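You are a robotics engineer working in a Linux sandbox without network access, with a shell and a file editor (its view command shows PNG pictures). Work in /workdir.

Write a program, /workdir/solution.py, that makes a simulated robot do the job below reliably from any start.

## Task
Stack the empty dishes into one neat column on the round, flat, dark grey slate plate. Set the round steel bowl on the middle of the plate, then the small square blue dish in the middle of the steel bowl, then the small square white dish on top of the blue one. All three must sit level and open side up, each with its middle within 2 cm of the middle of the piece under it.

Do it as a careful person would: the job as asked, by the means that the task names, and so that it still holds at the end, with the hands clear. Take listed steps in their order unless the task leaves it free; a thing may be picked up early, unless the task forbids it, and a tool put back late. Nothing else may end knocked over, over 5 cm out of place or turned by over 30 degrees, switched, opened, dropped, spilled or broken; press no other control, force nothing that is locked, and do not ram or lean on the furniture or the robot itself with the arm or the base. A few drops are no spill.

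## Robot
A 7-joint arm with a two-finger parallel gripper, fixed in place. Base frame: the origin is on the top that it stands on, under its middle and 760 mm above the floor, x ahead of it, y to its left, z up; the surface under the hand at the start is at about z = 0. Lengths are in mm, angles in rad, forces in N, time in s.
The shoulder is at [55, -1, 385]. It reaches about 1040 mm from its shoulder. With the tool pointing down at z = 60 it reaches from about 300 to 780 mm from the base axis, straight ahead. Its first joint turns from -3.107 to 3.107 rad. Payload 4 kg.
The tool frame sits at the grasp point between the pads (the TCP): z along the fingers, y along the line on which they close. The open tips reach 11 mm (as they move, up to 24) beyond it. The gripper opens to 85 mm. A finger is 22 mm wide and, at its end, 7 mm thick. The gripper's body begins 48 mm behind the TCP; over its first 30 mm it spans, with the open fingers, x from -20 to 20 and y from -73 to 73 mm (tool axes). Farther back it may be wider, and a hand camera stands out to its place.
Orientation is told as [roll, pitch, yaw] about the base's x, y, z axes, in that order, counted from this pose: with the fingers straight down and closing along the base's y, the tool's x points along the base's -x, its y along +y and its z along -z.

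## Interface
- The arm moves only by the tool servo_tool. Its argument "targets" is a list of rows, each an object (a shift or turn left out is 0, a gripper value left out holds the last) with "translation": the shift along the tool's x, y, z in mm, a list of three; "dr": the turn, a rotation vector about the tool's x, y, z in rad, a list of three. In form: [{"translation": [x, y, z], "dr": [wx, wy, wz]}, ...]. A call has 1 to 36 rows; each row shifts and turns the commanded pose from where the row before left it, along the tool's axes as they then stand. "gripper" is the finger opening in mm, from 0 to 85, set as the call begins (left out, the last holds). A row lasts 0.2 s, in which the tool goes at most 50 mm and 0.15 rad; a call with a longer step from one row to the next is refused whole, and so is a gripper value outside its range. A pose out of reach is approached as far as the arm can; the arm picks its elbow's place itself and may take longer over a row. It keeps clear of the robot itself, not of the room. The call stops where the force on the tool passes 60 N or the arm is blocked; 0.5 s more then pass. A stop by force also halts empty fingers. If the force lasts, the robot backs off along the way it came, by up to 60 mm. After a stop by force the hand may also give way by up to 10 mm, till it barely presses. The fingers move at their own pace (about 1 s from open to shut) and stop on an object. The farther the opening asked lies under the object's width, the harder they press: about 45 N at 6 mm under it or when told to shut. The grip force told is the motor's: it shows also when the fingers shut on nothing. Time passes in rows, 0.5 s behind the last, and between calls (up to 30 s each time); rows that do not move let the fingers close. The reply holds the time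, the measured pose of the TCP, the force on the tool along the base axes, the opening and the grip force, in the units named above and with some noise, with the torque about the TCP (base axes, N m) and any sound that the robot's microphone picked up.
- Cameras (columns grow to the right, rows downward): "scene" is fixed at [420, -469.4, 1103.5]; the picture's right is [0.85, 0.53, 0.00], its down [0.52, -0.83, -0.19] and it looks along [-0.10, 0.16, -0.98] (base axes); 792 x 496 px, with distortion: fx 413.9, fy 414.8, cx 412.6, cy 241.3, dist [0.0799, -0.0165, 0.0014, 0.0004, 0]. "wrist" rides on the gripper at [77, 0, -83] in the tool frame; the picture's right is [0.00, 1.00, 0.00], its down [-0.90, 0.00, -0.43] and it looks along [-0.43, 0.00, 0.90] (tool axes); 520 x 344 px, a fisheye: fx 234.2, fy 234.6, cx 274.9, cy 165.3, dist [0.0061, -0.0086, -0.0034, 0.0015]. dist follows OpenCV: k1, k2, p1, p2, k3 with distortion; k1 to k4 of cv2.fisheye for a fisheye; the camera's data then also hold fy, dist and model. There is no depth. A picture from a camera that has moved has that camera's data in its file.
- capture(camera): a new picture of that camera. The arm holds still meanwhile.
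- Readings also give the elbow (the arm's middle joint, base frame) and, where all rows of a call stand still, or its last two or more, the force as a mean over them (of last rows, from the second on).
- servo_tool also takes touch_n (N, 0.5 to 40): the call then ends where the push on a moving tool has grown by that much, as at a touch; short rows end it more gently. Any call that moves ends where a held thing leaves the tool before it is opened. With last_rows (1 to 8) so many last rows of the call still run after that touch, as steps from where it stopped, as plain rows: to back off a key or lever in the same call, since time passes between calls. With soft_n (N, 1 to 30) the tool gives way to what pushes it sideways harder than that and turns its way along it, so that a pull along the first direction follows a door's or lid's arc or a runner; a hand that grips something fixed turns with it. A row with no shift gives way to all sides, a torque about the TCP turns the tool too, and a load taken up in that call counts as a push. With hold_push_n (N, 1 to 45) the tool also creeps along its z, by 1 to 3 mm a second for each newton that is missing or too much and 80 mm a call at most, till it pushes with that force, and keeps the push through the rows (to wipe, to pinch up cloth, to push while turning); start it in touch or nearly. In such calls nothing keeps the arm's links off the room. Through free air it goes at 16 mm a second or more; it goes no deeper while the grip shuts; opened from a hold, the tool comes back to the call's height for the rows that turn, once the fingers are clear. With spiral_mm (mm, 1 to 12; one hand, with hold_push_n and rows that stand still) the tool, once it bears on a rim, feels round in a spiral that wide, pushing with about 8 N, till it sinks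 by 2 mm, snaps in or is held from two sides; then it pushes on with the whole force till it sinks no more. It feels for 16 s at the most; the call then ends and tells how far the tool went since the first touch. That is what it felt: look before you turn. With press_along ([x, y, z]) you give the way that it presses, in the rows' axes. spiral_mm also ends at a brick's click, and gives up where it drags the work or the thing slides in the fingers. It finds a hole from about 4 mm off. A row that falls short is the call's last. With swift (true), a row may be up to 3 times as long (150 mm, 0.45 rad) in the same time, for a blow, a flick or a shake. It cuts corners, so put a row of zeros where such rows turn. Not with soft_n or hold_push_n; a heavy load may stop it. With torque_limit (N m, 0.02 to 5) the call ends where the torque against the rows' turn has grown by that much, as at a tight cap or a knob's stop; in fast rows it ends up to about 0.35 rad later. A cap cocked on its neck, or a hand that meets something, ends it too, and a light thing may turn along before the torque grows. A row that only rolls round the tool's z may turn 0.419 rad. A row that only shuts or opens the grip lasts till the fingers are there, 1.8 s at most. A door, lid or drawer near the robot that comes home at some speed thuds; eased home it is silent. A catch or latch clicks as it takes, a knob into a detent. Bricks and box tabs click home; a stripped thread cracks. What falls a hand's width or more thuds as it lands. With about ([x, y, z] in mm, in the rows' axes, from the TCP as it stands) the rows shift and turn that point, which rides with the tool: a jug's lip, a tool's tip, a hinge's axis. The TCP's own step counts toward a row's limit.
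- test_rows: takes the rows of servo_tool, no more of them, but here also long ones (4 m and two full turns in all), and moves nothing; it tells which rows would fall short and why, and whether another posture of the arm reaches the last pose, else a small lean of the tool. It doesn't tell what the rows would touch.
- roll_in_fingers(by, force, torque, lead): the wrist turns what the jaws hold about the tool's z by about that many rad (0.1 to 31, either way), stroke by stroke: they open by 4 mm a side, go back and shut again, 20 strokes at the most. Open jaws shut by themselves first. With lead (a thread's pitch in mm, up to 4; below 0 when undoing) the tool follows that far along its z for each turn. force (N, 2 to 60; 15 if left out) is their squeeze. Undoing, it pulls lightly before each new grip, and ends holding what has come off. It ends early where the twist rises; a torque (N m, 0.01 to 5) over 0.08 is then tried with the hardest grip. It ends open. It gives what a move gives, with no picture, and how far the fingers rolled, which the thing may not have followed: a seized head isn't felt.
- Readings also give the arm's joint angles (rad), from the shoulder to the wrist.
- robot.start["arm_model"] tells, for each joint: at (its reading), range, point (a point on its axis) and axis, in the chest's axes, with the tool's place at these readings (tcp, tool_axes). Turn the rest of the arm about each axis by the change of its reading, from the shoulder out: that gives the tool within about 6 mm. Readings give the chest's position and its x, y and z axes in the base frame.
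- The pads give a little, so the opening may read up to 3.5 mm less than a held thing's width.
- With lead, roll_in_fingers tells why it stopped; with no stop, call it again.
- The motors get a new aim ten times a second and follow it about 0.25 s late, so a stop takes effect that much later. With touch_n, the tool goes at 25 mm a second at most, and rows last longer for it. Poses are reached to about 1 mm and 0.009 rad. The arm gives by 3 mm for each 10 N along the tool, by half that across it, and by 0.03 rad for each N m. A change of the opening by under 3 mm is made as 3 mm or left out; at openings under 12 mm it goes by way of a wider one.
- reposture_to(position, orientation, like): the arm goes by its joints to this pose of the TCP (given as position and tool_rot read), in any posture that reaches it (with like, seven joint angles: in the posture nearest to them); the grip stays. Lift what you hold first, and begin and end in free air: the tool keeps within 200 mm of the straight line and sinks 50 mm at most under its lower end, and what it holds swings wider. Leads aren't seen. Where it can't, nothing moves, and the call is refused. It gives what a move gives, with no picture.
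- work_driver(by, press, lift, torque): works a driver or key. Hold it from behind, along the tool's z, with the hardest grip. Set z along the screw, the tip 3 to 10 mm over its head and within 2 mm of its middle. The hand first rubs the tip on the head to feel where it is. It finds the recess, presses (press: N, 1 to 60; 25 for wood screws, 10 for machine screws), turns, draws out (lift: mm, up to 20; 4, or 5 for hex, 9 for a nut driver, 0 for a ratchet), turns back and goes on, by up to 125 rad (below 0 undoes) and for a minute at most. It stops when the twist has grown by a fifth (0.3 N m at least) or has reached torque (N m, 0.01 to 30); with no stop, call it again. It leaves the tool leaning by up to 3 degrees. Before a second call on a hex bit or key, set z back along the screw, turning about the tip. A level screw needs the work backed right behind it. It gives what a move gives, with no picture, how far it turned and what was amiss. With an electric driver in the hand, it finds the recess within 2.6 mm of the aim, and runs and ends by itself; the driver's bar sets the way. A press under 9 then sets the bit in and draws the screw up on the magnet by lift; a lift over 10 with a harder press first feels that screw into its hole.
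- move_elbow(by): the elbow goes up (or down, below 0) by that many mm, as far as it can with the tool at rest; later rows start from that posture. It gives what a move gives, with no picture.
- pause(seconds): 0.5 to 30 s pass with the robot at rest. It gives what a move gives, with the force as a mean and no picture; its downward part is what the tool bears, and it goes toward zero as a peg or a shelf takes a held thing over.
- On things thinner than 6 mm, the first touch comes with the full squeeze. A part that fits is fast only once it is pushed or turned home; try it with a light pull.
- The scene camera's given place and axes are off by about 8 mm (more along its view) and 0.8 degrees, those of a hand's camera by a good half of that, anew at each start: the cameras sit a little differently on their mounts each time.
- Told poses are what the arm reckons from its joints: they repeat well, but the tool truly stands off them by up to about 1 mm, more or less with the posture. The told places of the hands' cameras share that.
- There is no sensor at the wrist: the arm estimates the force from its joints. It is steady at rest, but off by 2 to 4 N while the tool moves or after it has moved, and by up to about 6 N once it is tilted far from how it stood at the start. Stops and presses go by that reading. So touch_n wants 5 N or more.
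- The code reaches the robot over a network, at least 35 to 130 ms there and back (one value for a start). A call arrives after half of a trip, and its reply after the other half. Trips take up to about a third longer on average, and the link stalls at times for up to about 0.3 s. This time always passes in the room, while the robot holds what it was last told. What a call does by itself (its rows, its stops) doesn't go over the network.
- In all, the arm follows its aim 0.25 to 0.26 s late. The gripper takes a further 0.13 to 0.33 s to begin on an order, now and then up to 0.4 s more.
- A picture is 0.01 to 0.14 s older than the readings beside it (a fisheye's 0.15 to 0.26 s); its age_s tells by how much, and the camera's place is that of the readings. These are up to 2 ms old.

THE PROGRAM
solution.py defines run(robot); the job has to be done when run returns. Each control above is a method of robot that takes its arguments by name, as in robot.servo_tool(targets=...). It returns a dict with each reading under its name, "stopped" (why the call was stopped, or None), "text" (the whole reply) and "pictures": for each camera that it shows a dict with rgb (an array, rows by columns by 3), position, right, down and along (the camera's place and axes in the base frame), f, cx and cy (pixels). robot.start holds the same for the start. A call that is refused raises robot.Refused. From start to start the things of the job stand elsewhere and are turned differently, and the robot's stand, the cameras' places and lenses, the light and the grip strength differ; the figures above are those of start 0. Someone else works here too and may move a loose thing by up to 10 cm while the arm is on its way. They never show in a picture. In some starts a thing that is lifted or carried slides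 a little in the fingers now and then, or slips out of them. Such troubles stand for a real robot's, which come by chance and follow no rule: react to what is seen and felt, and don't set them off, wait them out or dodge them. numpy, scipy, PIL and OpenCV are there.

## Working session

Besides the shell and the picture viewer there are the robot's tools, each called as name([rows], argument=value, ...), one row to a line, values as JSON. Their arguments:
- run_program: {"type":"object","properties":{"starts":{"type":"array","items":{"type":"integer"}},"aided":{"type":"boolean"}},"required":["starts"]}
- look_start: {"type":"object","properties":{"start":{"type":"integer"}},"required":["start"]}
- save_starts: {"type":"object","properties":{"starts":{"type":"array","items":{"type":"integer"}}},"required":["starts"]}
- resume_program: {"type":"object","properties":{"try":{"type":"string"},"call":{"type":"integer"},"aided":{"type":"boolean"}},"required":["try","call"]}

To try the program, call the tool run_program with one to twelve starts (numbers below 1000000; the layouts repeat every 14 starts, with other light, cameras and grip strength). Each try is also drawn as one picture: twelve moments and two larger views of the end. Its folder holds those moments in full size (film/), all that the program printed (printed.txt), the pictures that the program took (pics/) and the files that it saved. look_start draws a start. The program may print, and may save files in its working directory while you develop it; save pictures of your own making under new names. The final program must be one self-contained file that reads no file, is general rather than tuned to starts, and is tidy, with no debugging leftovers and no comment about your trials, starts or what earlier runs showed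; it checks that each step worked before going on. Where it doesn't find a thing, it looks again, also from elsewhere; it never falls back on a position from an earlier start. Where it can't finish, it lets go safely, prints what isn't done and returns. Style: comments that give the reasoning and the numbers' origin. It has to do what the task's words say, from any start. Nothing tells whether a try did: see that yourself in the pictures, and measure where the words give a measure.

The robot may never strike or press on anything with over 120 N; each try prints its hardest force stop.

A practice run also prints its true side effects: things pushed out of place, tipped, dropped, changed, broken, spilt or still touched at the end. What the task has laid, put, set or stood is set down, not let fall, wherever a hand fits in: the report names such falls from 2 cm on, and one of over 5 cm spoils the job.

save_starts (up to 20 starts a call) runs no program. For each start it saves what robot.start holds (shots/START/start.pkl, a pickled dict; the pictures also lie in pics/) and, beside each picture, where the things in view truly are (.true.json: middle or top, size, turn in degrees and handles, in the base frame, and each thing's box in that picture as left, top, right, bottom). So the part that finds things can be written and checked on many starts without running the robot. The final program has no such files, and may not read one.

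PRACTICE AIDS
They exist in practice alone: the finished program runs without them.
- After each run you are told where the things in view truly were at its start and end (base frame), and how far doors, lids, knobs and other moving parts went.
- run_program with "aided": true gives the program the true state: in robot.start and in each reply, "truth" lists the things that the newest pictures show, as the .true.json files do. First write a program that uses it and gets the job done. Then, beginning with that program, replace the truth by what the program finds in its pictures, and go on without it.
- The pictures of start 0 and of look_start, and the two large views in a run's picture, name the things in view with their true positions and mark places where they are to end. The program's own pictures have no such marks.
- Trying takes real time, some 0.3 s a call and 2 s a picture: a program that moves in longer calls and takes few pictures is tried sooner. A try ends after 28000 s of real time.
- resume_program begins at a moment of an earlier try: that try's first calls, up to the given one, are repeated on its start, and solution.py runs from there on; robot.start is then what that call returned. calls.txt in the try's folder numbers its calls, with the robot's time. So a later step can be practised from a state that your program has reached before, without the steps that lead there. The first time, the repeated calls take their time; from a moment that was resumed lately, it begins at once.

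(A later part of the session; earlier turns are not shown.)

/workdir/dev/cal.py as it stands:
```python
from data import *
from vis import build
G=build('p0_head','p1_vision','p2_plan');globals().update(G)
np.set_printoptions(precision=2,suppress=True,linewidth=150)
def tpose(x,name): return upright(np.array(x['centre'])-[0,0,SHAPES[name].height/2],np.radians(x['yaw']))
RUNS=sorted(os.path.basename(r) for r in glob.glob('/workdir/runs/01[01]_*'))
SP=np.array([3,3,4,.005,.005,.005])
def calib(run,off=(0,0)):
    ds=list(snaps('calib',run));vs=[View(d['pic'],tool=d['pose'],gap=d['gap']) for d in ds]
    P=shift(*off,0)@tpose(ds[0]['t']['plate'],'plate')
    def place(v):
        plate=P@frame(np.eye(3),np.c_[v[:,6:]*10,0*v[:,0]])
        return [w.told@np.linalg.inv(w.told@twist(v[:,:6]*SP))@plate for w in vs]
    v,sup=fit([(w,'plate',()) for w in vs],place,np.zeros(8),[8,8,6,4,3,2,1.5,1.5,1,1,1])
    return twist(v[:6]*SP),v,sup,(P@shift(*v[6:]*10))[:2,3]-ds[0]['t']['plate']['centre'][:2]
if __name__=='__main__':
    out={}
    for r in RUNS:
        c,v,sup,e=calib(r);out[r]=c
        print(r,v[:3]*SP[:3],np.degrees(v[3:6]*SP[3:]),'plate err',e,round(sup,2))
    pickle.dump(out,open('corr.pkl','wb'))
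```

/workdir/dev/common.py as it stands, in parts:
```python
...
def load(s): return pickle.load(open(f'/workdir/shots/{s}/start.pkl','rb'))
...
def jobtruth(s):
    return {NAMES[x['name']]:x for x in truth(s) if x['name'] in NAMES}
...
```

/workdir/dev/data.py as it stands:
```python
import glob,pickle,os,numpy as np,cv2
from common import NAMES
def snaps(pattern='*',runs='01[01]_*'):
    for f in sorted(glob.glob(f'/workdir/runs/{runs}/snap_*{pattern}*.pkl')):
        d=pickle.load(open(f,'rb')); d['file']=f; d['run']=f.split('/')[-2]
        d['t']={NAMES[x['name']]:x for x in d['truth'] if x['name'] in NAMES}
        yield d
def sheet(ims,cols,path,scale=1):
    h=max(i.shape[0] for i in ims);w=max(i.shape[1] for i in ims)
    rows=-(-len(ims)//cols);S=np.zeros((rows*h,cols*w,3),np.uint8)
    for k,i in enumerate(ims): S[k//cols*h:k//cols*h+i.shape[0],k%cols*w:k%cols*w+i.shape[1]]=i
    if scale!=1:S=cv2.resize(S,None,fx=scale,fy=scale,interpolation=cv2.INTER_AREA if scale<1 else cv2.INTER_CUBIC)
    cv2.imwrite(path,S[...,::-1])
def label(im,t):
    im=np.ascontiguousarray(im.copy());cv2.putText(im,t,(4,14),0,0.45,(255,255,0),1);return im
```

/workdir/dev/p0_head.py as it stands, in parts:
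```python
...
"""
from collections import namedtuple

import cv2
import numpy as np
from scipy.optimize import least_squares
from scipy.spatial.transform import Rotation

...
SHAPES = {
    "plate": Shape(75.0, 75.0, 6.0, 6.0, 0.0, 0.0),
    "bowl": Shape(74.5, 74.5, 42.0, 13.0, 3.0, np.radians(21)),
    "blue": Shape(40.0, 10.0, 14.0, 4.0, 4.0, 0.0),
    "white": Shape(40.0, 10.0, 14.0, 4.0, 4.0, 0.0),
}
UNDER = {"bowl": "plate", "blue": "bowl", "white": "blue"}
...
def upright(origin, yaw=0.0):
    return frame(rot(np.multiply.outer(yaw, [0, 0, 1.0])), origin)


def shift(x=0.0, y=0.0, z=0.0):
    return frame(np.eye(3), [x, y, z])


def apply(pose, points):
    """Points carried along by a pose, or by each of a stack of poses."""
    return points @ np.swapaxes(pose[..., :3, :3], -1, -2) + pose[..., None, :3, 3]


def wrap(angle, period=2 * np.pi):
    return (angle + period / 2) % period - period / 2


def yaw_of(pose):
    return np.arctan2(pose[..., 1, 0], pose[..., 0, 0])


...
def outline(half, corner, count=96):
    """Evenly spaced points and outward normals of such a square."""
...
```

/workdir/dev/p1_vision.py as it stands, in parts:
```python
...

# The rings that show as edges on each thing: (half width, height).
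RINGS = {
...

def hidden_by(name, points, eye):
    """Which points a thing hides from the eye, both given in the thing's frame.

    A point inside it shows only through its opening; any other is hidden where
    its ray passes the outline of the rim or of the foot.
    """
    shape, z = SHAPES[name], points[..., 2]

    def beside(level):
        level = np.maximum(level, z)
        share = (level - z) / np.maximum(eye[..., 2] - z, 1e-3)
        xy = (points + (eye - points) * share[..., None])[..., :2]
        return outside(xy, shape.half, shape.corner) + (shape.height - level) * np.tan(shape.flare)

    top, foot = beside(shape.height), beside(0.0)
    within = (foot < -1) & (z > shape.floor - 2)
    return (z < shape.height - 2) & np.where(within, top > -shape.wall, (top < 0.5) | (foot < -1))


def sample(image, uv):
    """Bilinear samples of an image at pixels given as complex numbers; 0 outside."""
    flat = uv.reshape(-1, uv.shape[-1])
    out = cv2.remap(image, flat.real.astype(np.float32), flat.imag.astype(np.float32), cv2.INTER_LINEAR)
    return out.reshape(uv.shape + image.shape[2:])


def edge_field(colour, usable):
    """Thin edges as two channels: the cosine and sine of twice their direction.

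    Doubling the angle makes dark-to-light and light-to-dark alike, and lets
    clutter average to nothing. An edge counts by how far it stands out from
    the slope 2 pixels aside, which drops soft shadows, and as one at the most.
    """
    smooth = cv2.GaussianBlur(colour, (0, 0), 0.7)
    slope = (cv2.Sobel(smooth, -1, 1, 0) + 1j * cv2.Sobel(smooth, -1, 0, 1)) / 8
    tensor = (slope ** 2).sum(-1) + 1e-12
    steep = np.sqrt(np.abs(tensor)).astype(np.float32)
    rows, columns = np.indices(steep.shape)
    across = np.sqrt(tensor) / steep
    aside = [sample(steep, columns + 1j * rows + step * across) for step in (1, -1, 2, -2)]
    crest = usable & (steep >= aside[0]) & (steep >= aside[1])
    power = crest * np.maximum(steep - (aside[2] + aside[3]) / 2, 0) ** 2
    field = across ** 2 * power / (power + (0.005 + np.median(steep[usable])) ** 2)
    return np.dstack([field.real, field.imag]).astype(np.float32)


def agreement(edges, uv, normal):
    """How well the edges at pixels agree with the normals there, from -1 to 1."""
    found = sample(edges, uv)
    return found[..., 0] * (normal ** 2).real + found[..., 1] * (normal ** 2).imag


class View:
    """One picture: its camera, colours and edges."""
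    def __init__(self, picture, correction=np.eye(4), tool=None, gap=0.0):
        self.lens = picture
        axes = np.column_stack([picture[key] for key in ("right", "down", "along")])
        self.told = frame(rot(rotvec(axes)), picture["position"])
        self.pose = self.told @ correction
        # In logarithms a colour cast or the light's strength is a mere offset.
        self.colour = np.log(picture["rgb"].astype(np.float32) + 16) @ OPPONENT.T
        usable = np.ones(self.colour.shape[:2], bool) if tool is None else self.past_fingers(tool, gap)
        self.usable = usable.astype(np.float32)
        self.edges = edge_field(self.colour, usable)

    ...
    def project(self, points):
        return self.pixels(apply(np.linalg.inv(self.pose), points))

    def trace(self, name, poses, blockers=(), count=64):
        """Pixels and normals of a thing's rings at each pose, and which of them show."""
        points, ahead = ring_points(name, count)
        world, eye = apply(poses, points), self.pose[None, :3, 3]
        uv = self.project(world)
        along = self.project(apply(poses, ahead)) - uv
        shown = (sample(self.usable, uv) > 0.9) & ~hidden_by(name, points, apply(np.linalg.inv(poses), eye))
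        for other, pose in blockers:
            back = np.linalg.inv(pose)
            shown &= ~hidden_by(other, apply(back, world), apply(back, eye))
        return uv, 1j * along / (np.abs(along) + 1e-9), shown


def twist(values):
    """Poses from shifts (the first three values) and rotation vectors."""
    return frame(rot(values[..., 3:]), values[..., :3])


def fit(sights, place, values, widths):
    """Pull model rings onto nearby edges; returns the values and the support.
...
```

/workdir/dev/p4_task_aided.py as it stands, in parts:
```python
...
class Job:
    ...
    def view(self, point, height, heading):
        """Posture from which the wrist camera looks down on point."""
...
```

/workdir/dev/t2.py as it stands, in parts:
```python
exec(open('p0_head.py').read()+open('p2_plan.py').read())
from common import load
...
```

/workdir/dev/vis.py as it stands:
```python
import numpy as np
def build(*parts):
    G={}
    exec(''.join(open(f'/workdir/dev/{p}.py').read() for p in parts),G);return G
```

View /tmp/s.png

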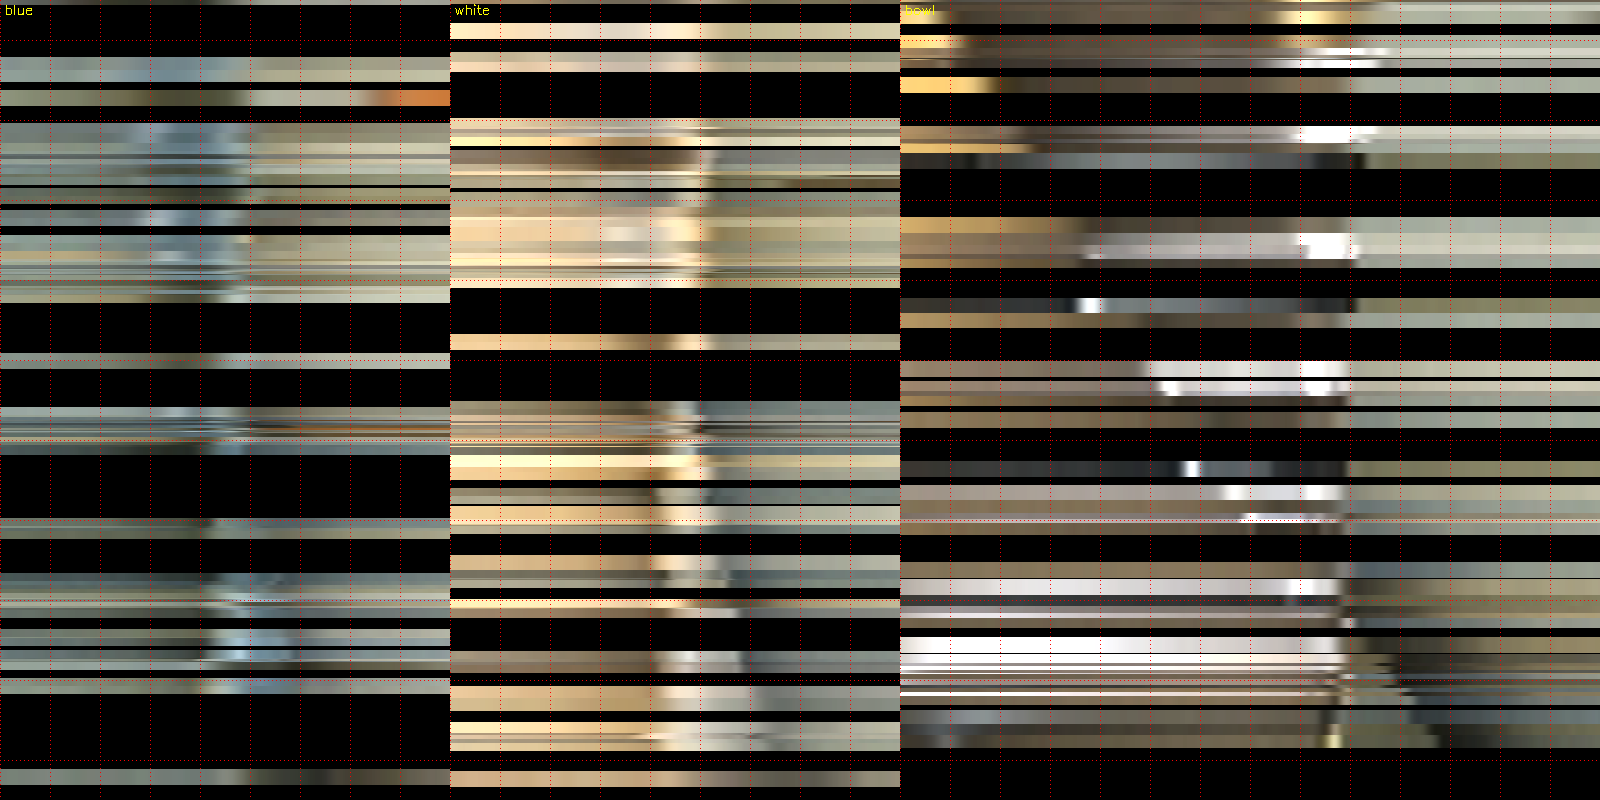

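```bash
cd /workdir/dev; python - <<'E'
s=open('p1_vision.py').read()
a=s.index('# The rings');b=s.index('def hidden_by')
s=s[:a]+'''# The rings that show as sharp edges, read off pictures: half width, height, and
# the range of slopes of the line of sight (positive: from outside the wall) in
# which a ring stands out against something behind it.
DISH_RINGS = [(39.5, 13.5, -9, 0.15), (36.5, 13.5, -0.2, 9), (39.5, 2.5, 0.15, 9)]
RINGS = {
    "plate": [(75.0, 6.0, -9, 0.1), (75.0, 0.0, 0.1, 9)],
    "bowl": [(75.0, 42.0, -9, 0.4), (72.5, 41.0, 0.4, 9), (63.0, 14.5, -9, 0.2), (63.0, 3.0, 0.45, 9)],
    "blue": DISH_RINGS,
    "white": DISH_RINGS,
}
# Brightness, red against blue, and green against both, from R, G and B.
OPPONENT = np.array([[1 / 3, 1 / 3, 1 / 3], [1, 0, -1], [-0.5, 1, -0.5]], np.float32)


@lru_cache
def ring_points(name, count):
    """Points on a thing's rings, their outward normals and their ranges of slope."""
    shape, rings = SHAPES[name], np.array(RINGS[name])
    point, normal = outline(shape.half, shape.corner, count)
    points = [point + (half - shape.half) * normal + [0, 0, z] for half, z in rings[:, :2]]
    return np.concatenate(points), np.tile(normal, (len(rings), 1)), np.repeat(rings[:, 2:], count, 0).T


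'''+s[b:]
s=s.replace('''def edge_field(colour, usable):''','''def edge_field(rgb, usable):''')
s=s.replace('''    smooth = cv2.GaussianBlur(colour, (0, 0), 0.7)
    slope = (cv2.Sobel(smooth, -1, 1, 0) + 1j * cv2.Sobel(smooth, -1, 0, 1)) / 8
    tensor = (slope ** 2).sum(-1) + 1e-12
''','''    smooth, light = cv2.GaussianBlur(rgb, (0, 0), 0.7), cv2.GaussianBlur(rgb, (0, 0), 5)
    slope = (cv2.Sobel(smooth, -1, 1, 0) + 1j * cv2.Sobel(smooth, -1, 0, 1)) / (8 * light)
    tensor = ((slope @ OPPONENT.T) ** 2).sum(-1) + 1e-12
''')
s=s.replace('''        self.colour = np.log(picture["rgb"].astype(np.float32) + 16) @ OPPONENT.T
''','''        rgb = picture["rgb"].astype(np.float32) + 16
        self.colour = np.log(rgb) @ OPPONENT.T
''').replace('edge_field(self.colour, usable)','edge_field(rgb, usable)')
a=s.index('        points, ahead = ring_points(name, count)');b=s.index('        for other, pose in blockers')
s=s[:a]+'''        points, normals, (least, most) = ring_points(name, count)
        world, eye = apply(poses, points), self.pose[None, :3, 3]
        uv = self.project(world)
        along = self.project(apply(poses, points + np.cross([0, 0, 1.0], normals))) - uv
        sight = apply(np.linalg.inv(poses), eye) - points
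        slope = (sight * normals).sum(-1) / np.maximum(sight[..., 2], 1e-3)
        shown = (sample(self.usable, uv) > 0.9) & (slope > least) & (slope < most)
'''+s[b:]
s+='''def locate(view, name, place, size, blockers=(), tries=1500):
    """The best fitting pose of a thing among place(values), and its support.

    Scattered values (size of them for each pose) are rated on blurred edges,
    and the best few are fitted.
    """
    values = np.random.default_rng(0).normal(size=(tries, size))
    values[0] = 0
    uv, normal, shown = view.trace(name, place(values), blockers, 32)
    rating = (agreement(view.blurred, uv, normal) * shown).sum(1) / (shown.sum(1) + 5)
    fits = [fit([(view, name, blockers)], lambda v: [place(v)], values[i], [3, 2, 2, 1.5, 1, 1, 1])
            for i in {0, *np.argsort(-rating)[:6]}]
    best, support = max(fits, key=lambda f: f[1] - 0.003 * f[0] @ f[0])
    return place(best[None])[0], support


'''
s=s.replace('''        self.edges = edge_field(rgb, usable)
''','''        self.edges = edge_field(rgb, usable)
        self.blurred = 5 * cv2.GaussianBlur(self.edges, (0, 0), 2)
''')
open('p1_vision.py','w').write(s)
s=open('p0_head.py').read()
s=s.replace('from collections import namedtuple\n','from collections import namedtuple\nfrom functools import lru_cache\n').replace('from scipy.optimize import least_squares\n','')
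open('p0_head.py','w').write(s)
E
sed -i 's/SP=np.array(\[3,3,4/SP=np.array([3,3,6/' cal.py; python cal.py
cat > ev1.py <<'E'
from cal import *
import sys
corr=pickle.load(open('corr.pkl','rb'))
off={r:calib(r)[3] for r in RUNS}
rng=np.random.default_rng(1)
cases=[]
for d in snaps():
    if d['pic']['model']!='fisheye' or d['tag'].split('_')[0] not in('look','near','after','over','spy','low','final'): continue
    v=View(d['pic'],corr[d['run']],d['pose'],d['gap'])
    kind,*nm=d['tag'].split('_');nm=nm[0] if nm else 'white'
    names=[nm] if kind in('look','near','after','final') else [UNDER[nm]]
    if kind in('after','final') and nm!='bowl': names.append('bowl')
    if kind in('over','spy','low') and nm=='white': names.append('bowl')
    for name in names:
        if name not in d['t'] or d['t'][name]['tilt']>0: continue
        T={k:shift(*off[d['run']],0)@tpose(x,k) for k,x in d['t'].items()}
        cases.append((d,v,kind,nm,name,T))
def run(sel=None,verbose=True):
    res={}
    for d,v,kind,nm,name,T in cases:
        if sel and name not in sel: continue
        P=T[name];bl=[(k,p) for k,p in T.items() if k!=name]
        g=P@twist(np.r_[rng.normal(size=2)*4,0,0,0,rng.normal()*.05]);S=np.array([[5,0,0,0,0,0],[0,5,0,0,0,0],[0,0,0,0,0,.07]])
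        Q,sup=locate(v,name,lambda a:g@twist(a@S),3,bl,600)
        e=(Q-P)[:2,3];toward=v.pose[:2,3]-P[:2,3];toward/=np.linalg.norm(toward)
        res.setdefault((kind,nm,name),[]).append([np.linalg.norm(e),e@toward,np.degrees(wrap(yaw_of(Q)-yaw_of(P)))*(name in('blue','white')),sup])
        if verbose and np.linalg.norm(e)>2.5: print(d['file'][14:],name,e,round(sup,2))
    for k,a in sorted(res.items()):
        a=np.array(a);print(k,len(a),'err rms %.2f max %.2f bias %.2f yaw max %.1f support min %.2f mean %.2f'%(np.sqrt((a[:,0]**2).mean()),a[:,0].max(),a[:,1].mean(),abs(a[:,2]).max(),a[:,3].min(),a[:,3].mean()))
if __name__=='__main__': run()
E
time python ev1.py
```

```text
010_start0 [-0.2  -1.26  5.97] [-0.09 -0.01 -0.  ] plate err [-0.65 -1.16] 0.74
010_start11 [ 1.84  0.6  -9.97] [-0.    0.11  0.03] plate err [ 0.8  -0.56] 0.76
010_start4 [-1.59 -1.76  1.05] [-0.09  0.    0.03] plate err [0.14 1.09] 0.73
010_start7 [-0.64 -0.33 -0.09] [0.02 0.08 0.05] plate err [0.23 0.79] 0.73
011_start2 [2.07 3.39 0.88] [-0.21  0.15  0.04] plate err [-0.53 -0.81] 0.74
011_start3 [-3.17 -0.37 -6.76] [-0.   -0.01  0.04] plate err [ 0.73 -1.08] 0.73
011_start5 [ 1.62 -1.89 -9.26] [0.01 0.18 0.07] plate err [-0.2  -1.07] 0.74
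011_start6 [ 2.49 -1.07 -7.15] [0.08 0.1  0.01] plate err [-0.14 -1.24] 0.76
011_start8 [-2.76 -1.19 -2.51] [-0.15 -0.03  0.02] plate err [-0.93 -0.24] 0.75
011_start9 [ 2.27 -2.46 -0.5 ] [0.05 0.18 0.05] plate err [-0.66 -0.82] 0.76
010_start4/snap_29_after_white.pkl white [ 1.93 -2.64] 0.55
010_start4/snap_30_final.pkl white [ 1.34 -3.24] 0.55
010_start7/snap_10_look_blue.pkl blue [1.66 1.91] 0.38
010_start7/snap_21_after_white.pkl white [-0.56  3.29] 0.46
011_start3/snap_38_low_white.pkl blue [-3.6  -1.68] 0.47
011_start3/snap_39_after_white.pkl white [ 2.14 -1.35] 0.62
011_start3/snap_40_final.pkl white [ 2.91 -0.21] 0.52
011_start5/snap_12_look_blue.pkl blue [-1.97  1.7 ] 0.41
011_start8/snap_05_near_bowl.pkl bowl [-0.78 -2.7 ] 0.45
011_start8/snap_12_look_blue.pkl blue [ 1.05 -2.55] 0.5
011_start8/snap_21_near_white.pkl white [0.98 3.45] 0.51
011_start8/snap_26_low_white.pkl blue [1.89 2.11] 0.47
('after', 'blue', 'blue') 9 err rms 1.54 max 2.22 bias 0.20 yaw max 0.9 support min 0.51 mean 0.55
('after', 'blue', 'bowl') 9 err rms 0.78 max 1.34 bias -0.03 yaw max 0.0 support min 0.45 mean 0.59
('after', 'bowl', 'bowl') 10 err rms 1.26 max 2.10 bias -0.09 yaw max 0.0 support min 0.49 mean 0.55
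('after', 'white', 'bowl') 9 err rms 0.84 max 1.48 bias -0.08 yaw max 0.0 support min 0.46 mean 0.59
('after', 'white', 'white') 9 err rms 2.22 max 3.34 bias 0.61 yaw max 5.4 support min 0.39 mean 0.55
('final', 'white', 'bowl') 9 err rms 0.76 max 1.86 bias -0.09 yaw max 0.0 support min 0.52 mean 0.58
('final', 'white', 'white') 9 err rms 1.77 max 3.50 bias 0.64 yaw max 3.9 support min 0.41 mean 0.52
('look', 'blue', 'blue') 11 err rms 1.94 max 2.76 bias 0.83 yaw max 1.4 support min 0.38 mean 0.44
('look', 'bowl', 'bowl') 14 err rms 1.20 max 2.00 bias -0.29 yaw max 0.0 support min 0.44 mean 0.54
('look', 'white', 'white') 10 err rms 1.28 max 2.48 bias 0.11 yaw max 1.0 support min 0.51 mean 0.60
('low', 'blue', 'bowl') 6 err rms 1.43 max 2.44 bias -0.70 yaw max 0.0 support min 0.43 mean 0.52
('low', 'bowl', 'plate') 6 err rms 1.59 max 2.34 bias -1.20 yaw max 0.0 support min 0.37 mean 0.48
('low', 'white', 'blue') 6 err rms 2.61 max 3.97 bias -1.91 yaw max 1.8 support min 0.40 mean 0.45
('low', 'white', 'bowl') 6 err rms 1.15 max 1.59 bias -0.21 yaw max 0.0 support min 0.45 mean 0.52
('near', 'blue', 'blue') 7 err rms 1.20 max 1.54 bias -0.59 yaw max 0.9 support min 0.43 mean 0.48
('near', 'bowl', 'bowl') 6 err rms 1.78 max 2.81 bias -1.16 yaw max 0.0 support min 0.43 mean 0.47
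('near', 'white', 'white') 7 err rms 1.72 max 3.59 bias -0.86 yaw max 0.8 support min 0.46 mean 0.52
('over', 'blue', 'bowl') 10 err rms 0.99 max 1.81 bias -0.17 yaw max 0.0 support min 0.46 mean 0.56
('over', 'bowl', 'plate') 10 err rms 1.33 max 2.26 bias -0.67 yaw max 0.0 support min 0.31 mean 0.52
('over', 'white', 'blue') 9 err rms 1.76 max 2.30 bias -0.79 yaw max 1.4 support min 0.47 mean 0.49
('over', 'white', 'bowl') 9 err rms 0.94 max 1.49 bias -0.06 yaw max 0.0 support min 0.54 mean 0.58
('spy', 'blue', 'bowl') 10 err rms 0.92 max 1.94 bias -0.34 yaw max 0.0 support min 0.49 mean 0.58
('spy', 'bowl', 'plate') 10 err rms 0.87 max 1.64 bias 0.14 yaw max 0.0 support min 0.55 mean 0.59
('spy', 'white', 'blue') 9 err rms 1.20 max 1.96 bias -0.13 yaw max 1.0 support min 0.52 mean 0.57
('spy', 'white', 'bowl') 9 err rms 0.93 max 1.55 bias -0.04 yaw max 0.0 support min 0.49 mean 0.57
real	0m56.372s
user	0m54.566s
sys	0m2.721s
```

```bash
cd /workdir/dev; cat > tomo2.py <<'E'
from ev1 import *
acc={}
D=np.arange(-4,4.01,.25)
for d,v,kind,nm,name,T in cases:
    if kind in('low',) or (name=='white' and kind in('after','final')): continue
    P=T[name];bl=[(k,p) for k,p in T.items() if k!=name]
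    uv,normal,shown=v.trace(name,P[None],bl);pts,n,_=ring_points(name,64)
    for r in range(len(RINGS[name])):
        k=np.zeros(len(pts),bool);k[r*64:r*64+64]=True;k&=shown[0]
        if not k.any(): continue
        q=pts[k]+D[None,:,None,None]*n[k]+(-1.5*D)[:,None,None,None]*np.array([0,0,1.])
        a=agreement(v.edges,v.project(apply(P,q)),normal[0,k])
        acc.setdefault((name,r),[]).append(a)
ims=[]
for (name,r),A in sorted(acc.items()):
    a=np.concatenate(A,-1);m=a.mean(-1);i,j=np.unravel_index(m.argmax(),m.shape)
    print(name,RINGS[name][r],a.shape[-1],'best',RINGS[name][r][0]+D[j],RINGS[name][r][1]-1.5*D[i],round(m.max(),2),'now',round(m[16,16],2),'best at same z',RINGS[name][r][0]+D[m[16].argmax()],round(m[16].max(),2))
E
python tomo2.py
```

```text
blue (39.5, 13.5, -9, 0.15) 1864 best 37.0 15.0 0.27 now 0.27 best at same z 39.75 0.27
blue (36.5, 13.5, -0.2, 9) 1318 best 40.25 7.5 0.28 now 0.24 best at same z 39.5 0.24
blue (39.5, 2.5, 0.15, 9) 558 best 39.0 4.0 0.32 now 0.13 best at same z 38.25 0.31
bowl (75.0, 42.0, -9, 0.4) 4324 best 74.0 43.5 0.37 now 0.35 best at same z 75.0 0.35
bowl (72.5, 41.0, 0.4, 9) 359 best 76.5 45.5 0.31 now 0.17 best at same z 75.25 0.26
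bowl (63.0, 14.5, -9, 0.2) 4119 best 63.0 14.875 0.43 now 0.42 best at same z 63.0 0.42
bowl (63.0, 3.0, 0.45, 9) 168 best 62.25 9.0 0.4 now 0.06 best at same z 59.0 0.32
plate (75.0, 6.0, -9, 0.1) 412 best 75.0 6.0 0.51 now 0.51 best at same z 75.0 0.51
plate (75.0, 0.0, 0.1, 9) 241 best 75.5 3.75 0.44 now 0.34 best at same z 74.75 0.37
white (39.5, 13.5, -9, 0.15) 726 best 39.75 14.25 0.44 now 0.39 best at same z 40.0 0.43
white (36.5, 13.5, -0.2, 9) 535 best 39.75 7.5 0.35 now 0.28 best at same z 39.75 0.34
white (39.5, 2.5, 0.15, 9) 272 best 39.0 3.625 0.36 now 0.2 best at same z 38.5 0.35
```

```bash
cd /workdir/dev; python - <<'E'
s=open('p1_vision.py').read()
s=s.replace("[(39.5, 13.5, -9, 0.15), (36.5, 13.5, -0.2, 9), (39.5, 2.5, 0.15, 9)]","[(39.8, 13.5, -9, 0.15), (36.5, 13.5, -0.2, 9), (39.0, 4.0, 0.15, 9)]")
s=s.replace("[(75.0, 42.0, -9, 0.4), (72.5, 41.0, 0.4, 9), (63.0, 14.5, -9, 0.2), (63.0, 3.0, 0.45, 9)]","[(75.0, 42.0, -9, 9), (63.0, 14.5, -9, 0.2), (62.3, 9.0, 0.45, 9)]")
s=s.replace("(75.0, 0.0, 0.1, 9)","(75.0, 2.0, 0.1, 9)")
open('p1_vision.py','w').write(s)
E
python cal.py >/dev/null; python ev1.py
```

```text
010_start11/snap_16_look_blue.pkl blue [-2.56  0.84] 0.38
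010_start4/snap_29_after_white.pkl white [ 1.72 -2.49] 0.53
010_start4/snap_30_final.pkl white [ 1.3  -2.97] 0.52
010_start7/snap_21_after_white.pkl white [-0.23  4.  ] 0.53
011_start3/snap_38_low_white.pkl blue [-2.93 -2.03] 0.42
011_start3/snap_39_after_white.pkl white [ 2.41 -1.61] 0.65
011_start3/snap_40_final.pkl white [ 2.79 -0.35] 0.52
011_start5/snap_12_look_blue.pkl blue [-2.2   2.37] 0.42
011_start8/snap_12_look_blue.pkl blue [ 0.98 -2.42] 0.5
('after', 'blue', 'blue') 9 err rms 1.28 max 1.88 bias 0.68 yaw max 0.8 support min 0.50 mean 0.55
('after', 'blue', 'bowl') 9 err rms 0.81 max 1.34 bias -0.15 yaw max 0.0 support min 0.49 mean 0.60
('after', 'bowl', 'bowl') 10 err rms 1.14 max 2.22 bias 0.04 yaw max 0.0 support min 0.52 mean 0.59
('after', 'white', 'bowl') 9 err rms 0.81 max 1.67 bias 0.12 yaw max 0.0 support min 0.51 mean 0.60
('after', 'white', 'white') 9 err rms 2.22 max 4.01 bias 0.67 yaw max 2.2 support min 0.42 mean 0.57
('final', 'white', 'bowl') 9 err rms 0.77 max 1.86 bias -0.12 yaw max 0.0 support min 0.52 mean 0.58
('final', 'white', 'white') 9 err rms 1.77 max 3.24 bias 0.63 yaw max 0.9 support min 0.47 mean 0.53
('look', 'blue', 'blue') 11 err rms 1.98 max 3.23 bias 0.90 yaw max 1.6 support min 0.38 mean 0.45
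('look', 'bowl', 'bowl') 14 err rms 1.05 max 1.93 bias -0.23 yaw max 0.0 support min 0.54 mean 0.58
('look', 'white', 'white') 10 err rms 1.10 max 2.20 bias 0.36 yaw max 0.8 support min 0.51 mean 0.61
('low', 'blue', 'bowl') 6 err rms 1.43 max 2.44 bias -0.70 yaw max 0.0 support min 0.43 mean 0.52
('low', 'bowl', 'plate') 6 err rms 1.16 max 1.62 bias -0.48 yaw max 0.0 support min 0.38 mean 0.49
('low', 'white', 'blue') 6 err rms 2.02 max 3.56 bias -1.18 yaw max 1.3 support min 0.40 mean 0.45
('low', 'white', 'bowl') 6 err rms 1.24 max 2.00 bias -0.31 yaw max 0.0 support min 0.44 mean 0.52
('near', 'blue', 'blue') 7 err rms 1.09 max 1.96 bias -0.48 yaw max 0.9 support min 0.41 mean 0.47
('near', 'bowl', 'bowl') 6 err rms 1.68 max 2.43 bias -1.27 yaw max 0.0 support min 0.50 mean 0.53
('near', 'white', 'white') 7 err rms 1.06 max 1.91 bias -0.32 yaw max 1.1 support min 0.42 mean 0.49
('over', 'blue', 'bowl') 10 err rms 0.97 max 1.81 bias -0.22 yaw max 0.0 support min 0.50 mean 0.56
('over', 'bowl', 'plate') 10 err rms 1.12 max 2.18 bias -0.14 yaw max 0.0 support min 0.36 mean 0.53
('over', 'white', 'blue') 9 err rms 1.23 max 2.03 bias -0.34 yaw max 1.8 support min 0.42 mean 0.46
('over', 'white', 'bowl') 9 err rms 0.95 max 1.44 bias -0.10 yaw max 0.0 support min 0.54 mean 0.58
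('spy', 'blue', 'bowl') 10 err rms 0.91 max 1.94 bias -0.36 yaw max 0.0 support min 0.49 mean 0.58
('spy', 'bowl', 'plate') 10 err rms 0.86 max 1.62 bias 0.32 yaw max 0.0 support min 0.56 mean 0.59
('spy', 'white', 'blue') 9 err rms 1.11 max 2.04 bias -0.28 yaw max 1.3 support min 0.50 mean 0.58
('spy', 'white', 'bowl') 9 err rms 0.93 max 1.55 bias -0.07 yaw max 0.0 support min 0.49 mean 0.58
```

```bash
cd /workdir/dev; cat >> p1_vision.py <<'E'
def search(view, name, middle, reach, level=0.0):
    """Level poses within reach of middle whose rim matches edges, the best first.

    The picture is redrawn as seen from straight above at the rim's height,
    where the rim has its true size, and compared with it at every place and turn.
    """
    shape, step = SHAPES[name], 2.5
    span = np.arange(-reach - 100, reach + 100, step)
    x, y = np.meshgrid(middle[0] + span, middle[1] + span)
    uv = view.project(np.dstack([x, y, np.full(x.shape, level + shape.height)]))
    usable = sample(view.usable, uv) > 0.99
    if not usable.any():
        return []
    edges = 2.5 * cv2.GaussianBlur(edge_field(sample(view.rgb, uv) + 1, usable), (0, 0), 1)
    yaws = [0.0] if shape.corner == shape.half else np.radians(np.arange(0, 90, 6))
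    points, normals = outline(shape.half - shape.wall / 3, shape.corner, 160)
    size, scores = int(80 / step), []
    for yaw in yaws:
        cells = size + np.round(apply(upright([0, 0, 0], yaw), points) / step).astype(int)
        doubled = ((normals[:, 0] + 1j * normals[:, 1]) * np.exp(1j * yaw)) ** 2
        rim = np.zeros((2 * size + 1, 2 * size + 1, 2), np.float32)
        np.add.at(rim, (cells[:, 1], cells[:, 0]), np.c_[doubled.real, doubled.imag] / len(points))
        scores.append(sum(cv2.filter2D(edges[..., i], -1, rim[..., i]) for i in (0, 1)))
    score, turn = np.max(scores, 0), np.argmax(scores, 0)
    peaks = (score == cv2.dilate(score, np.ones((13, 13)))) & (score > 0.1)
    peaks &= np.hypot(x - middle[0], y - middle[1]) < reach
    return [(score[i, j], upright([x[i, j], y[i, j], level], yaws[turn[i, j]]))
            for i, j in np.argwhere(peaks)[np.argsort(-score[peaks])]]


E
python - <<'E'
s=open('p1_vision.py').read()
s=s.replace('''        rgb = picture["rgb"].astype(np.float32) + 16
        self.colour = np.log(rgb) @ OPPONENT.T
''','''        self.rgb = picture["rgb"].astype(np.float32) + 16
        self.colour = np.log(self.rgb) @ OPPONENT.T
''').replace('self.edges = edge_field(rgb, usable)','self.edges = edge_field(self.rgb, usable)')
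open('p1_vision.py','w').write(s)
E
cat > sc1.py <<'E'
from cal import *
from common import load,jobtruth
from multiprocessing import Pool
cv2.setNumThreads(1)
def band(v,name,P,offs,z):
    sh=SHAPES[name];pt,n=outline(sh.half,sh.corner,48)
    q=np.concatenate([pt+o*n+[0,0,z] for o in offs]);uv=v.project(apply(P,q))[None]
    ok=sample(v.usable,uv)[0]>.9
    return sample(v.colour,uv)[0],ok
def one(s):
    st=load(s);v=View(st['pictures']['scene']);T=jobtruth(s);out=[]
    for name in ['plate','bowl','blue']:
        for rank,(sc,P) in enumerate(search(v,name,[0,0],1150)[:25]):
            sh=SHAPES[name]
            who=[k for k,x in T.items() if np.linalg.norm(P[:2,3]-x['centre'][:2])<35]
            g=P;S=np.array([[3,0,0,0,0,0],[0,3,0,0,0,0],[0,0,0,0,0,.05]])
            val,sup=fit([(v,name,())],lambda a:[g@twist(a@S)],np.zeros(3),[1.5,1,1])
            P=g@twist(val@S)
            ins=band(v,name,P,[-.25*sh.half,-.5*sh.half,-.75*sh.half],sh.floor);wall=band(v,name,P,[-2,-4.5],sh.height);outs=band(v,name,P,[12,20],0)
            out.append(dict(s=s,name=name,rank=rank,sc=sc,sup=sup,P=P,who=who[0] if who else None,ins=ins,wall=wall,outs=outs,err=(P[:2,3]-T[who[0]]['centre'][:2]) if who else None))
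    return out
if __name__=='__main__':
    with Pool(2) as p: R=sum(p.map(one,range(80)),[])
    pickle.dump(R,open('/tmp/sc1.pkl','wb'))
E
time OMP_NUM_THREADS=1 python sc1.py; python - <<'E'
import pickle,numpy as np
from common import jobtruth
R=pickle.load(open('/tmp/sc1.pkl','rb'))
for name,whos in [('plate',['plate']),('bowl',['bowl']),('blue',['blue','white'])]:
  for who in whos:
    rk=[];sc=[];miss=[];sup=[]
    for s in range(80):
        c=[r for r in R if r['s']==s and r['name']==name and r['who']==who]
        if c: rk.append(c[0]['rank']);sc.append(c[0]['sc']);sup.append(c[0]['sup'])
        else: miss.append((s,who in jobtruth(s)))
    print(who,'ranks',np.bincount(rk),'score',np.percentile(sc,[0,5,25,50]).round(2),'sup',np.percentile(sup,[0,5,25,50]).round(2),'miss',miss)
  f=[r for r in R if r['name']==name and r['who'] is None];print('  false',np.percentile([r['sc'] for r in f],[50,90,99,100]).round(2),np.percentile([r['sup'] for r in f],[50,90,99,100]).round(2))
E
```

```text
plate ranks [76  3] score [0.51 0.75 0.87 0.9 ] sup [0.4  0.54 0.63 0.66] miss [(2, True)]
  false [0.25 0.31 0.41 0.94] [0.18 0.24 0.34 0.67]
bowl ranks [ 3 76] score [0.42 0.61 0.67 0.7 ] sup [0.34 0.43 0.49 0.54] miss [(2, True)]
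  false [0.26 0.32 0.41 0.92] [0.12 0.18 0.24 0.47]
blue ranks [15 63  1] score [0.5  0.58 0.67 0.72] sup [0.33 0.35 0.41 0.45] miss [(2, True)]
white ranks [64 12  0  1  0  0  0  0  0  0  0  0  0  0  0  0  0  0  0  1  0  0  0  1] score [0.34 0.59 0.76 0.81] sup [0.19 0.37 0.49 0.53] miss [(2, True)]
  false [0.41 0.48 0.56 0.89] [0.24 0.31 0.38 0.58]
real	2m58.378s
user	5m24.382s
sys	0m17.914s
```

```bash
cd /workdir/dev; cat > sc2.py <<'E'
import pickle,numpy as np
from common import jobtruth
np.set_printoptions(precision=2,suppress=True,linewidth=170)
R=pickle.load(open('/tmp/sc1.pkl','rb'))
for r in R:
    med=lambda b:np.median(b[0][b[1]],0) if b[1].any() else np.zeros(3)
    mad=lambda b:np.median(np.abs(b[0][b[1]]-med(b)),0) if b[1].any() else np.ones(3)
    r['di']=med(r['ins'])-med(r['outs']);r['dw']=med(r['wall'])-med(r['outs']);r['mi']=mad(r['ins']);r['mo']=mad(r['outs']);r['co']=med(r['outs'])
if __name__=='__main__':
  print({k:x['centre'] for k,x in jobtruth(2).items()},[(r['name'],r['P'][:2,3].round(),round(r['sc'],2)) for r in R if r['s']==2 and r['rank']<2])
  print('err',np.percentile([np.linalg.norm(r['err']) for r in R if r['who']==r['name'] and r['rank']<2],[50,90,100]))
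  for name,who in [('plate','plate'),('plate','bowl'),('bowl','bowl'),('bowl','plate'),('blue','blue'),('blue','white'),('blue',None),('plate',None),('bowl',None)]:
    c=[r for r in R if r['name']==name and r['who']==who and r['s']!=2 and (r['sc']>.5 or (who is None and r['sc']>(.5 if name=='blue' else .38)))]
    print(name,who,len(c))
    for q in (0,5,50,95,100):
        print('   ',q,*[f"{k} {np.percentile([r[k] for r in c],q,axis=0)}" for k in('sc','sup','di','dw','mi','mo')])
  print([(r['s'],r['rank'],round(r['sc'],2)) for r in R if r['who'] in('white','blue') and r['name']=='blue' and r['sc']<.56])
E
python sc2.py
```

```text
{'bowl': [639.0, -552.0, 21.0], 'plate': [468.0, -400.0, 3.0], 'blue': [141.0, -243.0, 7.0], 'white': [339.0, -266.0, 7.0]} [('plate', array([ 498., -420.]), np.float32(0.94)), ('plate', array([ 686., -566.]), np.float32(0.68)), ('bowl', array([ 492., -432.]), np.float32(0.92)), ('bowl', array([ 672., -570.]), np.float32(0.62)), ('blue', array([ 367., -290.]), np.float32(0.89)), ('blue', array([ 173., -271.]), np.float32(0.65))]
err [13.46 22.94 32.86]
plate plate 79
    0 sc 0.5083225965499878 sup 0.39912189563313444 di [-0.69  0.03 -0.04] dw [-0.68  0.05 -0.03] mi [0.02 0.   0.  ] mo [0.01 0.01 0.  ]
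    5 sc 0.7454688549041748 sup 0.5435208641635745 di [-0.65  0.06 -0.04] dw [-0.67  0.06 -0.03] mi [0.02 0.01 0.  ] mo [0.01 0.01 0.  ]
    50 sc 0.9029895663261414 sup 0.6614877533978479 di [-0.63  0.08 -0.03] dw [-0.65  0.07 -0.02] mi [0.03 0.01 0.01] mo [0.02 0.02 0.  ]
    95 sc 0.9721187949180603 sup 0.6987232890722025 di [-0.6   0.1  -0.03] dw [-0.6   0.09 -0.01] mi [0.03 0.01 0.01] mo [0.05 0.04 0.01]
    100 sc 1.0253316164016724 sup 0.71047890286307 di [-0.59  0.1  -0.03] dw [-0.56  0.12 -0.01] mi [0.05 0.03 0.01] mo [0.07 0.05 0.01]
plate bowl 74
    0 sc 0.5423001646995544 sup 0.3481014510920629 di [-0.14  0.01 -0.02] dw [-0.44 -0.01 -0.02] mi [0.05 0.02 0.01] mo [0.04 0.02 0.  ]
    5 sc 0.5951404571533203 sup 0.3999348710553109 di [-0.08  0.05 -0.01] dw [-0.39  0.05 -0.02] mi [0.05 0.03 0.01] mo [0.06 0.02 0.  ]
    50 sc 0.7034730911254883 sup 0.46577225597363475 di [0.17 0.34 0.02] dw [-0.24  0.23 -0.01] mi [0.07 0.05 0.01] mo [0.08 0.04 0.01]
    95 sc 0.8040229082107544 sup 0.5256229766096209 di [0.45 0.42 0.06] dw [-0.07  0.28  0.  ] mi [0.09 0.07 0.02] mo [0.14 0.18 0.02]
    100 sc 0.8593246936798096 sup 0.5854127093697923 di [0.65 0.44 0.08] dw [0.03 0.33 0.01] mi [0.15 0.11 0.03] mo [0.3  0.23 0.02]
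bowl bowl 78
    0 sc 0.5110359787940979 sup 0.3874231248882511 di [-0.17 -0.01 -0.02] dw [-0.39 -0.01 -0.03] mi [0.04 0.02 0.01] mo [0.06 0.03 0.  ]
    5 sc 0.6139392256736755 sup 0.44861036909794677 di [-0.06  0.06 -0.02] dw [-0.38  0.01 -0.02] mi [0.05 0.02 0.01] mo [0.06 0.05 0.01]
    50 sc 0.7033153772354126 sup 0.5424405521619422 di [0.17 0.31 0.02] dw [-0.27  0.15 -0.01] mi [0.07 0.05 0.01] mo [0.08 0.06 0.01]
    95 sc 0.7948996424674988 sup 0.6049005984994922 di [0.43 0.43 0.06] dw [-0.1   0.21 -0.  ] mi [0.09 0.08 0.02] mo [0.14 0.14 0.02]
    100 sc 0.8065961599349976 sup 0.6400521327331049 di [0.66 0.45 0.08] dw [-0.01  0.27 -0.  ] mi [0.16 0.1  0.03] mo [0.21 0.22 0.03]
bowl plate 78
    0 sc 0.5349064469337463 sup 0.11062431073660409 di [-0.68  0.03 -0.04] dw [-0.65  0.01 -0.03] mi [0.02 0.01 0.  ] mo [0.02 0.01 0.  ]
    5 sc 0.7347692251205444 sup 0.16284962503670325 di [-0.66  0.04 -0.04] dw [-0.64  0.03 -0.02] mi [0.02 0.01 0.  ] mo [0.02 0.01 0.  ]
    50 sc 0.9067549705505371 sup 0.24858221483049175 di [-0.63  0.07 -0.03] dw [-0.59  0.06 -0.02] mi [0.03 0.01 0.01] mo [0.03 0.02 0.01]
    95 sc 0.9639580249786377 sup 0.36896821825366577 di [-0.58  0.09 -0.03] dw [-0.46  0.08 -0.01] mi [0.03 0.02 0.01] mo [0.06 0.05 0.01]
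    100 sc 0.9849549531936646 sup 0.3963704493520095 di [-0.46  0.1  -0.03] dw [-0.4   0.15 -0.  ] mi [0.06 0.03 0.01] mo [0.21 0.07 0.01]
blue blue 79
    0 sc 0.5000883936882019 sup 0.3333718742008054 di [-0.19 -0.14  0.01] dw [-0.43 -0.19 -0.01] mi [0.05 0.03 0.01] mo [0.04 0.01 0.  ]
    5 sc 0.5842714309692383 sup 0.35418683707441506 di [-0.17 -0.12  0.01] dw [-0.36 -0.15 -0.  ] mi [0.05 0.04 0.01] mo [0.04 0.02 0.  ]
    50 sc 0.721967875957489 sup 0.45390121808249567 di [-0.13 -0.05  0.02] dw [-0.24 -0.07  0.02] mi [0.07 0.06 0.01] mo [0.06 0.03 0.01]
    95 sc 0.801846444606781 sup 0.5118833519611181 di [-0.04  0.01  0.03] dw [-0.11 -0.03  0.03] mi [0.09 0.09 0.01] mo [0.13 0.09 0.01]
    100 sc 0.8063856363296509 sup 0.5275440744271915 di [-0.01  0.05  0.03] dw [-0.06 -0.01  0.03] mi [0.09 0.09 0.01] mo [0.14 0.1  0.01]
blue white 76
    0 sc 0.5596538186073303 sup 0.31127278330747454 di [ 0.11  0.12 -0.02] dw [-0.09  0.09 -0.02] mi [0.05 0.03 0.01] mo [0.04 0.02 0.  ]
    5 sc 0.6515445113182068 sup 0.4175657074965463 di [ 0.13  0.16 -0.01] dw [-0.02  0.1  -0.02] mi [0.05 0.04 0.01] mo [0.04 0.02 0.01]
    50 sc 0.813683032989502 sup 0.527118669611468 di [ 0.17  0.22 -0.  ] dw [ 0.08  0.17 -0.01] mi [0.06 0.06 0.01] mo [0.06 0.03 0.01]
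    95 sc 0.8940116167068481 sup 0.5820870184925885 di [0.24 0.26 0.  ] dw [0.17 0.21 0.  ] mi [0.08 0.07 0.01] mo [0.08 0.06 0.01]
    100 sc 0.947483241558075 sup 0.6145666562834645 di [0.25 0.26 0.01] dw [0.23 0.23 0.01] mi [0.09 0.08 0.02] mo [0.11 0.13 0.01]
blue None 108
    0 sc 0.5006645321846008 sup 0.20741589504740318 di [-0.55 -0.6  -0.04] dw [-0.5  -0.3  -0.03] mi [0.01 0.01 0.  ] mo [0.04 0.04 0.01]
    5 sc 0.5025630593299866 sup 0.22517326880574645 di [-0.5  -0.55 -0.02] dw [-0.47 -0.22 -0.02] mi [0.01 0.01 0.  ] mo [0.09 0.06 0.01]
    50 sc 0.5298589468002319 sup 0.31892873281783785 di [ 0.02 -0.   -0.  ] dw [ 0.01  0.02 -0.01] mi [0.06 0.02 0.01] mo [0.2  0.14 0.02]
    95 sc 0.5926963090896606 sup 0.4059307774746155 di [0.25 0.39 0.03] dw [0.21 0.25 0.02] mi [0.17 0.08 0.02] mo [0.33 0.3  0.03]
    100 sc 0.6615638732910156 sup 0.4389249931673257 di [0.66 0.73 0.12] dw [0.62 0.68 0.11] mi [0.37 0.31 0.07] mo [0.52 0.41 0.04]
plate None 22
    0 sc 0.38566988706588745 sup 0.21728843649581475 di [-0.59 -0.27 -0.04] dw [-0.58 -0.23 -0.04] mi [0.02 0.01 0.  ] mo [0.04 0.02 0.01]
    5 sc 0.3905787169933319 sup 0.238640221838821 di [-0.56 -0.22 -0.02] dw [-0.57 -0.07 -0.02] mi [0.02 0.01 0.01] mo [0.05 0.02 0.01]
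    50 sc 0.43818795680999756 sup 0.3246308523953737 di [0.36 0.03 0.02] dw [0.19 0.01 0.01] mi [0.05 0.04 0.01] mo [0.09 0.05 0.01]
    95 sc 0.7234849333763123 sup 0.4943853326507941 di [0.86 0.25 0.04] dw [0.74 0.22 0.03] mi [0.13 0.1  0.02] mo [0.4  0.19 0.03]
    100 sc 0.727867841720581 sup 0.5186088417392393 di [0.97 0.44 0.05] dw [0.81 0.32 0.04] mi [0.13 0.12 0.03] mo [0.43 0.28 0.04]
bowl None 23
    0 sc 0.38608139753341675 sup 0.13037377228401323 di [-0.64 -0.34 -0.03] dw [-0.56 -0.29 -0.22] mi [0.02 0.01 0.01] mo [0.02 0.02 0.  ]
    5 sc 0.3886103332042694 sup 0.13173911379002043 di [-0.44 -0.33 -0.03] dw [-0.39 -0.25 -0.03] mi [0.02 0.01 0.01] mo [0.05 0.02 0.  ]
    50 sc 0.4342345595359802 sup 0.184605740263914 di [0.09 0.01 0.  ] dw [-0.03  0.    0.  ] mi [0.05 0.04 0.01] mo [0.16 0.09 0.02]
    95 sc 0.5039491057395935 sup 0.2534849505471782 di [0.25 0.16 0.08] dw [0.12 0.11 0.07] mi [0.17 0.12 0.02] mo [0.38 0.27 0.05]
    100 sc 0.8324337005615234 sup 0.26618463579022983 di [0.42 0.42 0.16] dw [0.24 0.13 0.12] mi [0.33 0.13 0.03] mo [0.4  0.33 0.1 ]
[(4, 1, np.float32(0.56)), (10, 1, np.float32(0.54)), (32, 12, np.float32(0.41)), (35, 23, np.float32(0.34)), (35, 24, np.float32(0.34)), (36, 1, np.float32(0.55)), (38, 2, np.float32(0.5)), (49, 3, np.float32(0.49)), (54, 16, np.float32(0.43)), (60, 22, np.float32(0.4)), (79, 19, np.float32(0.43))]
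```

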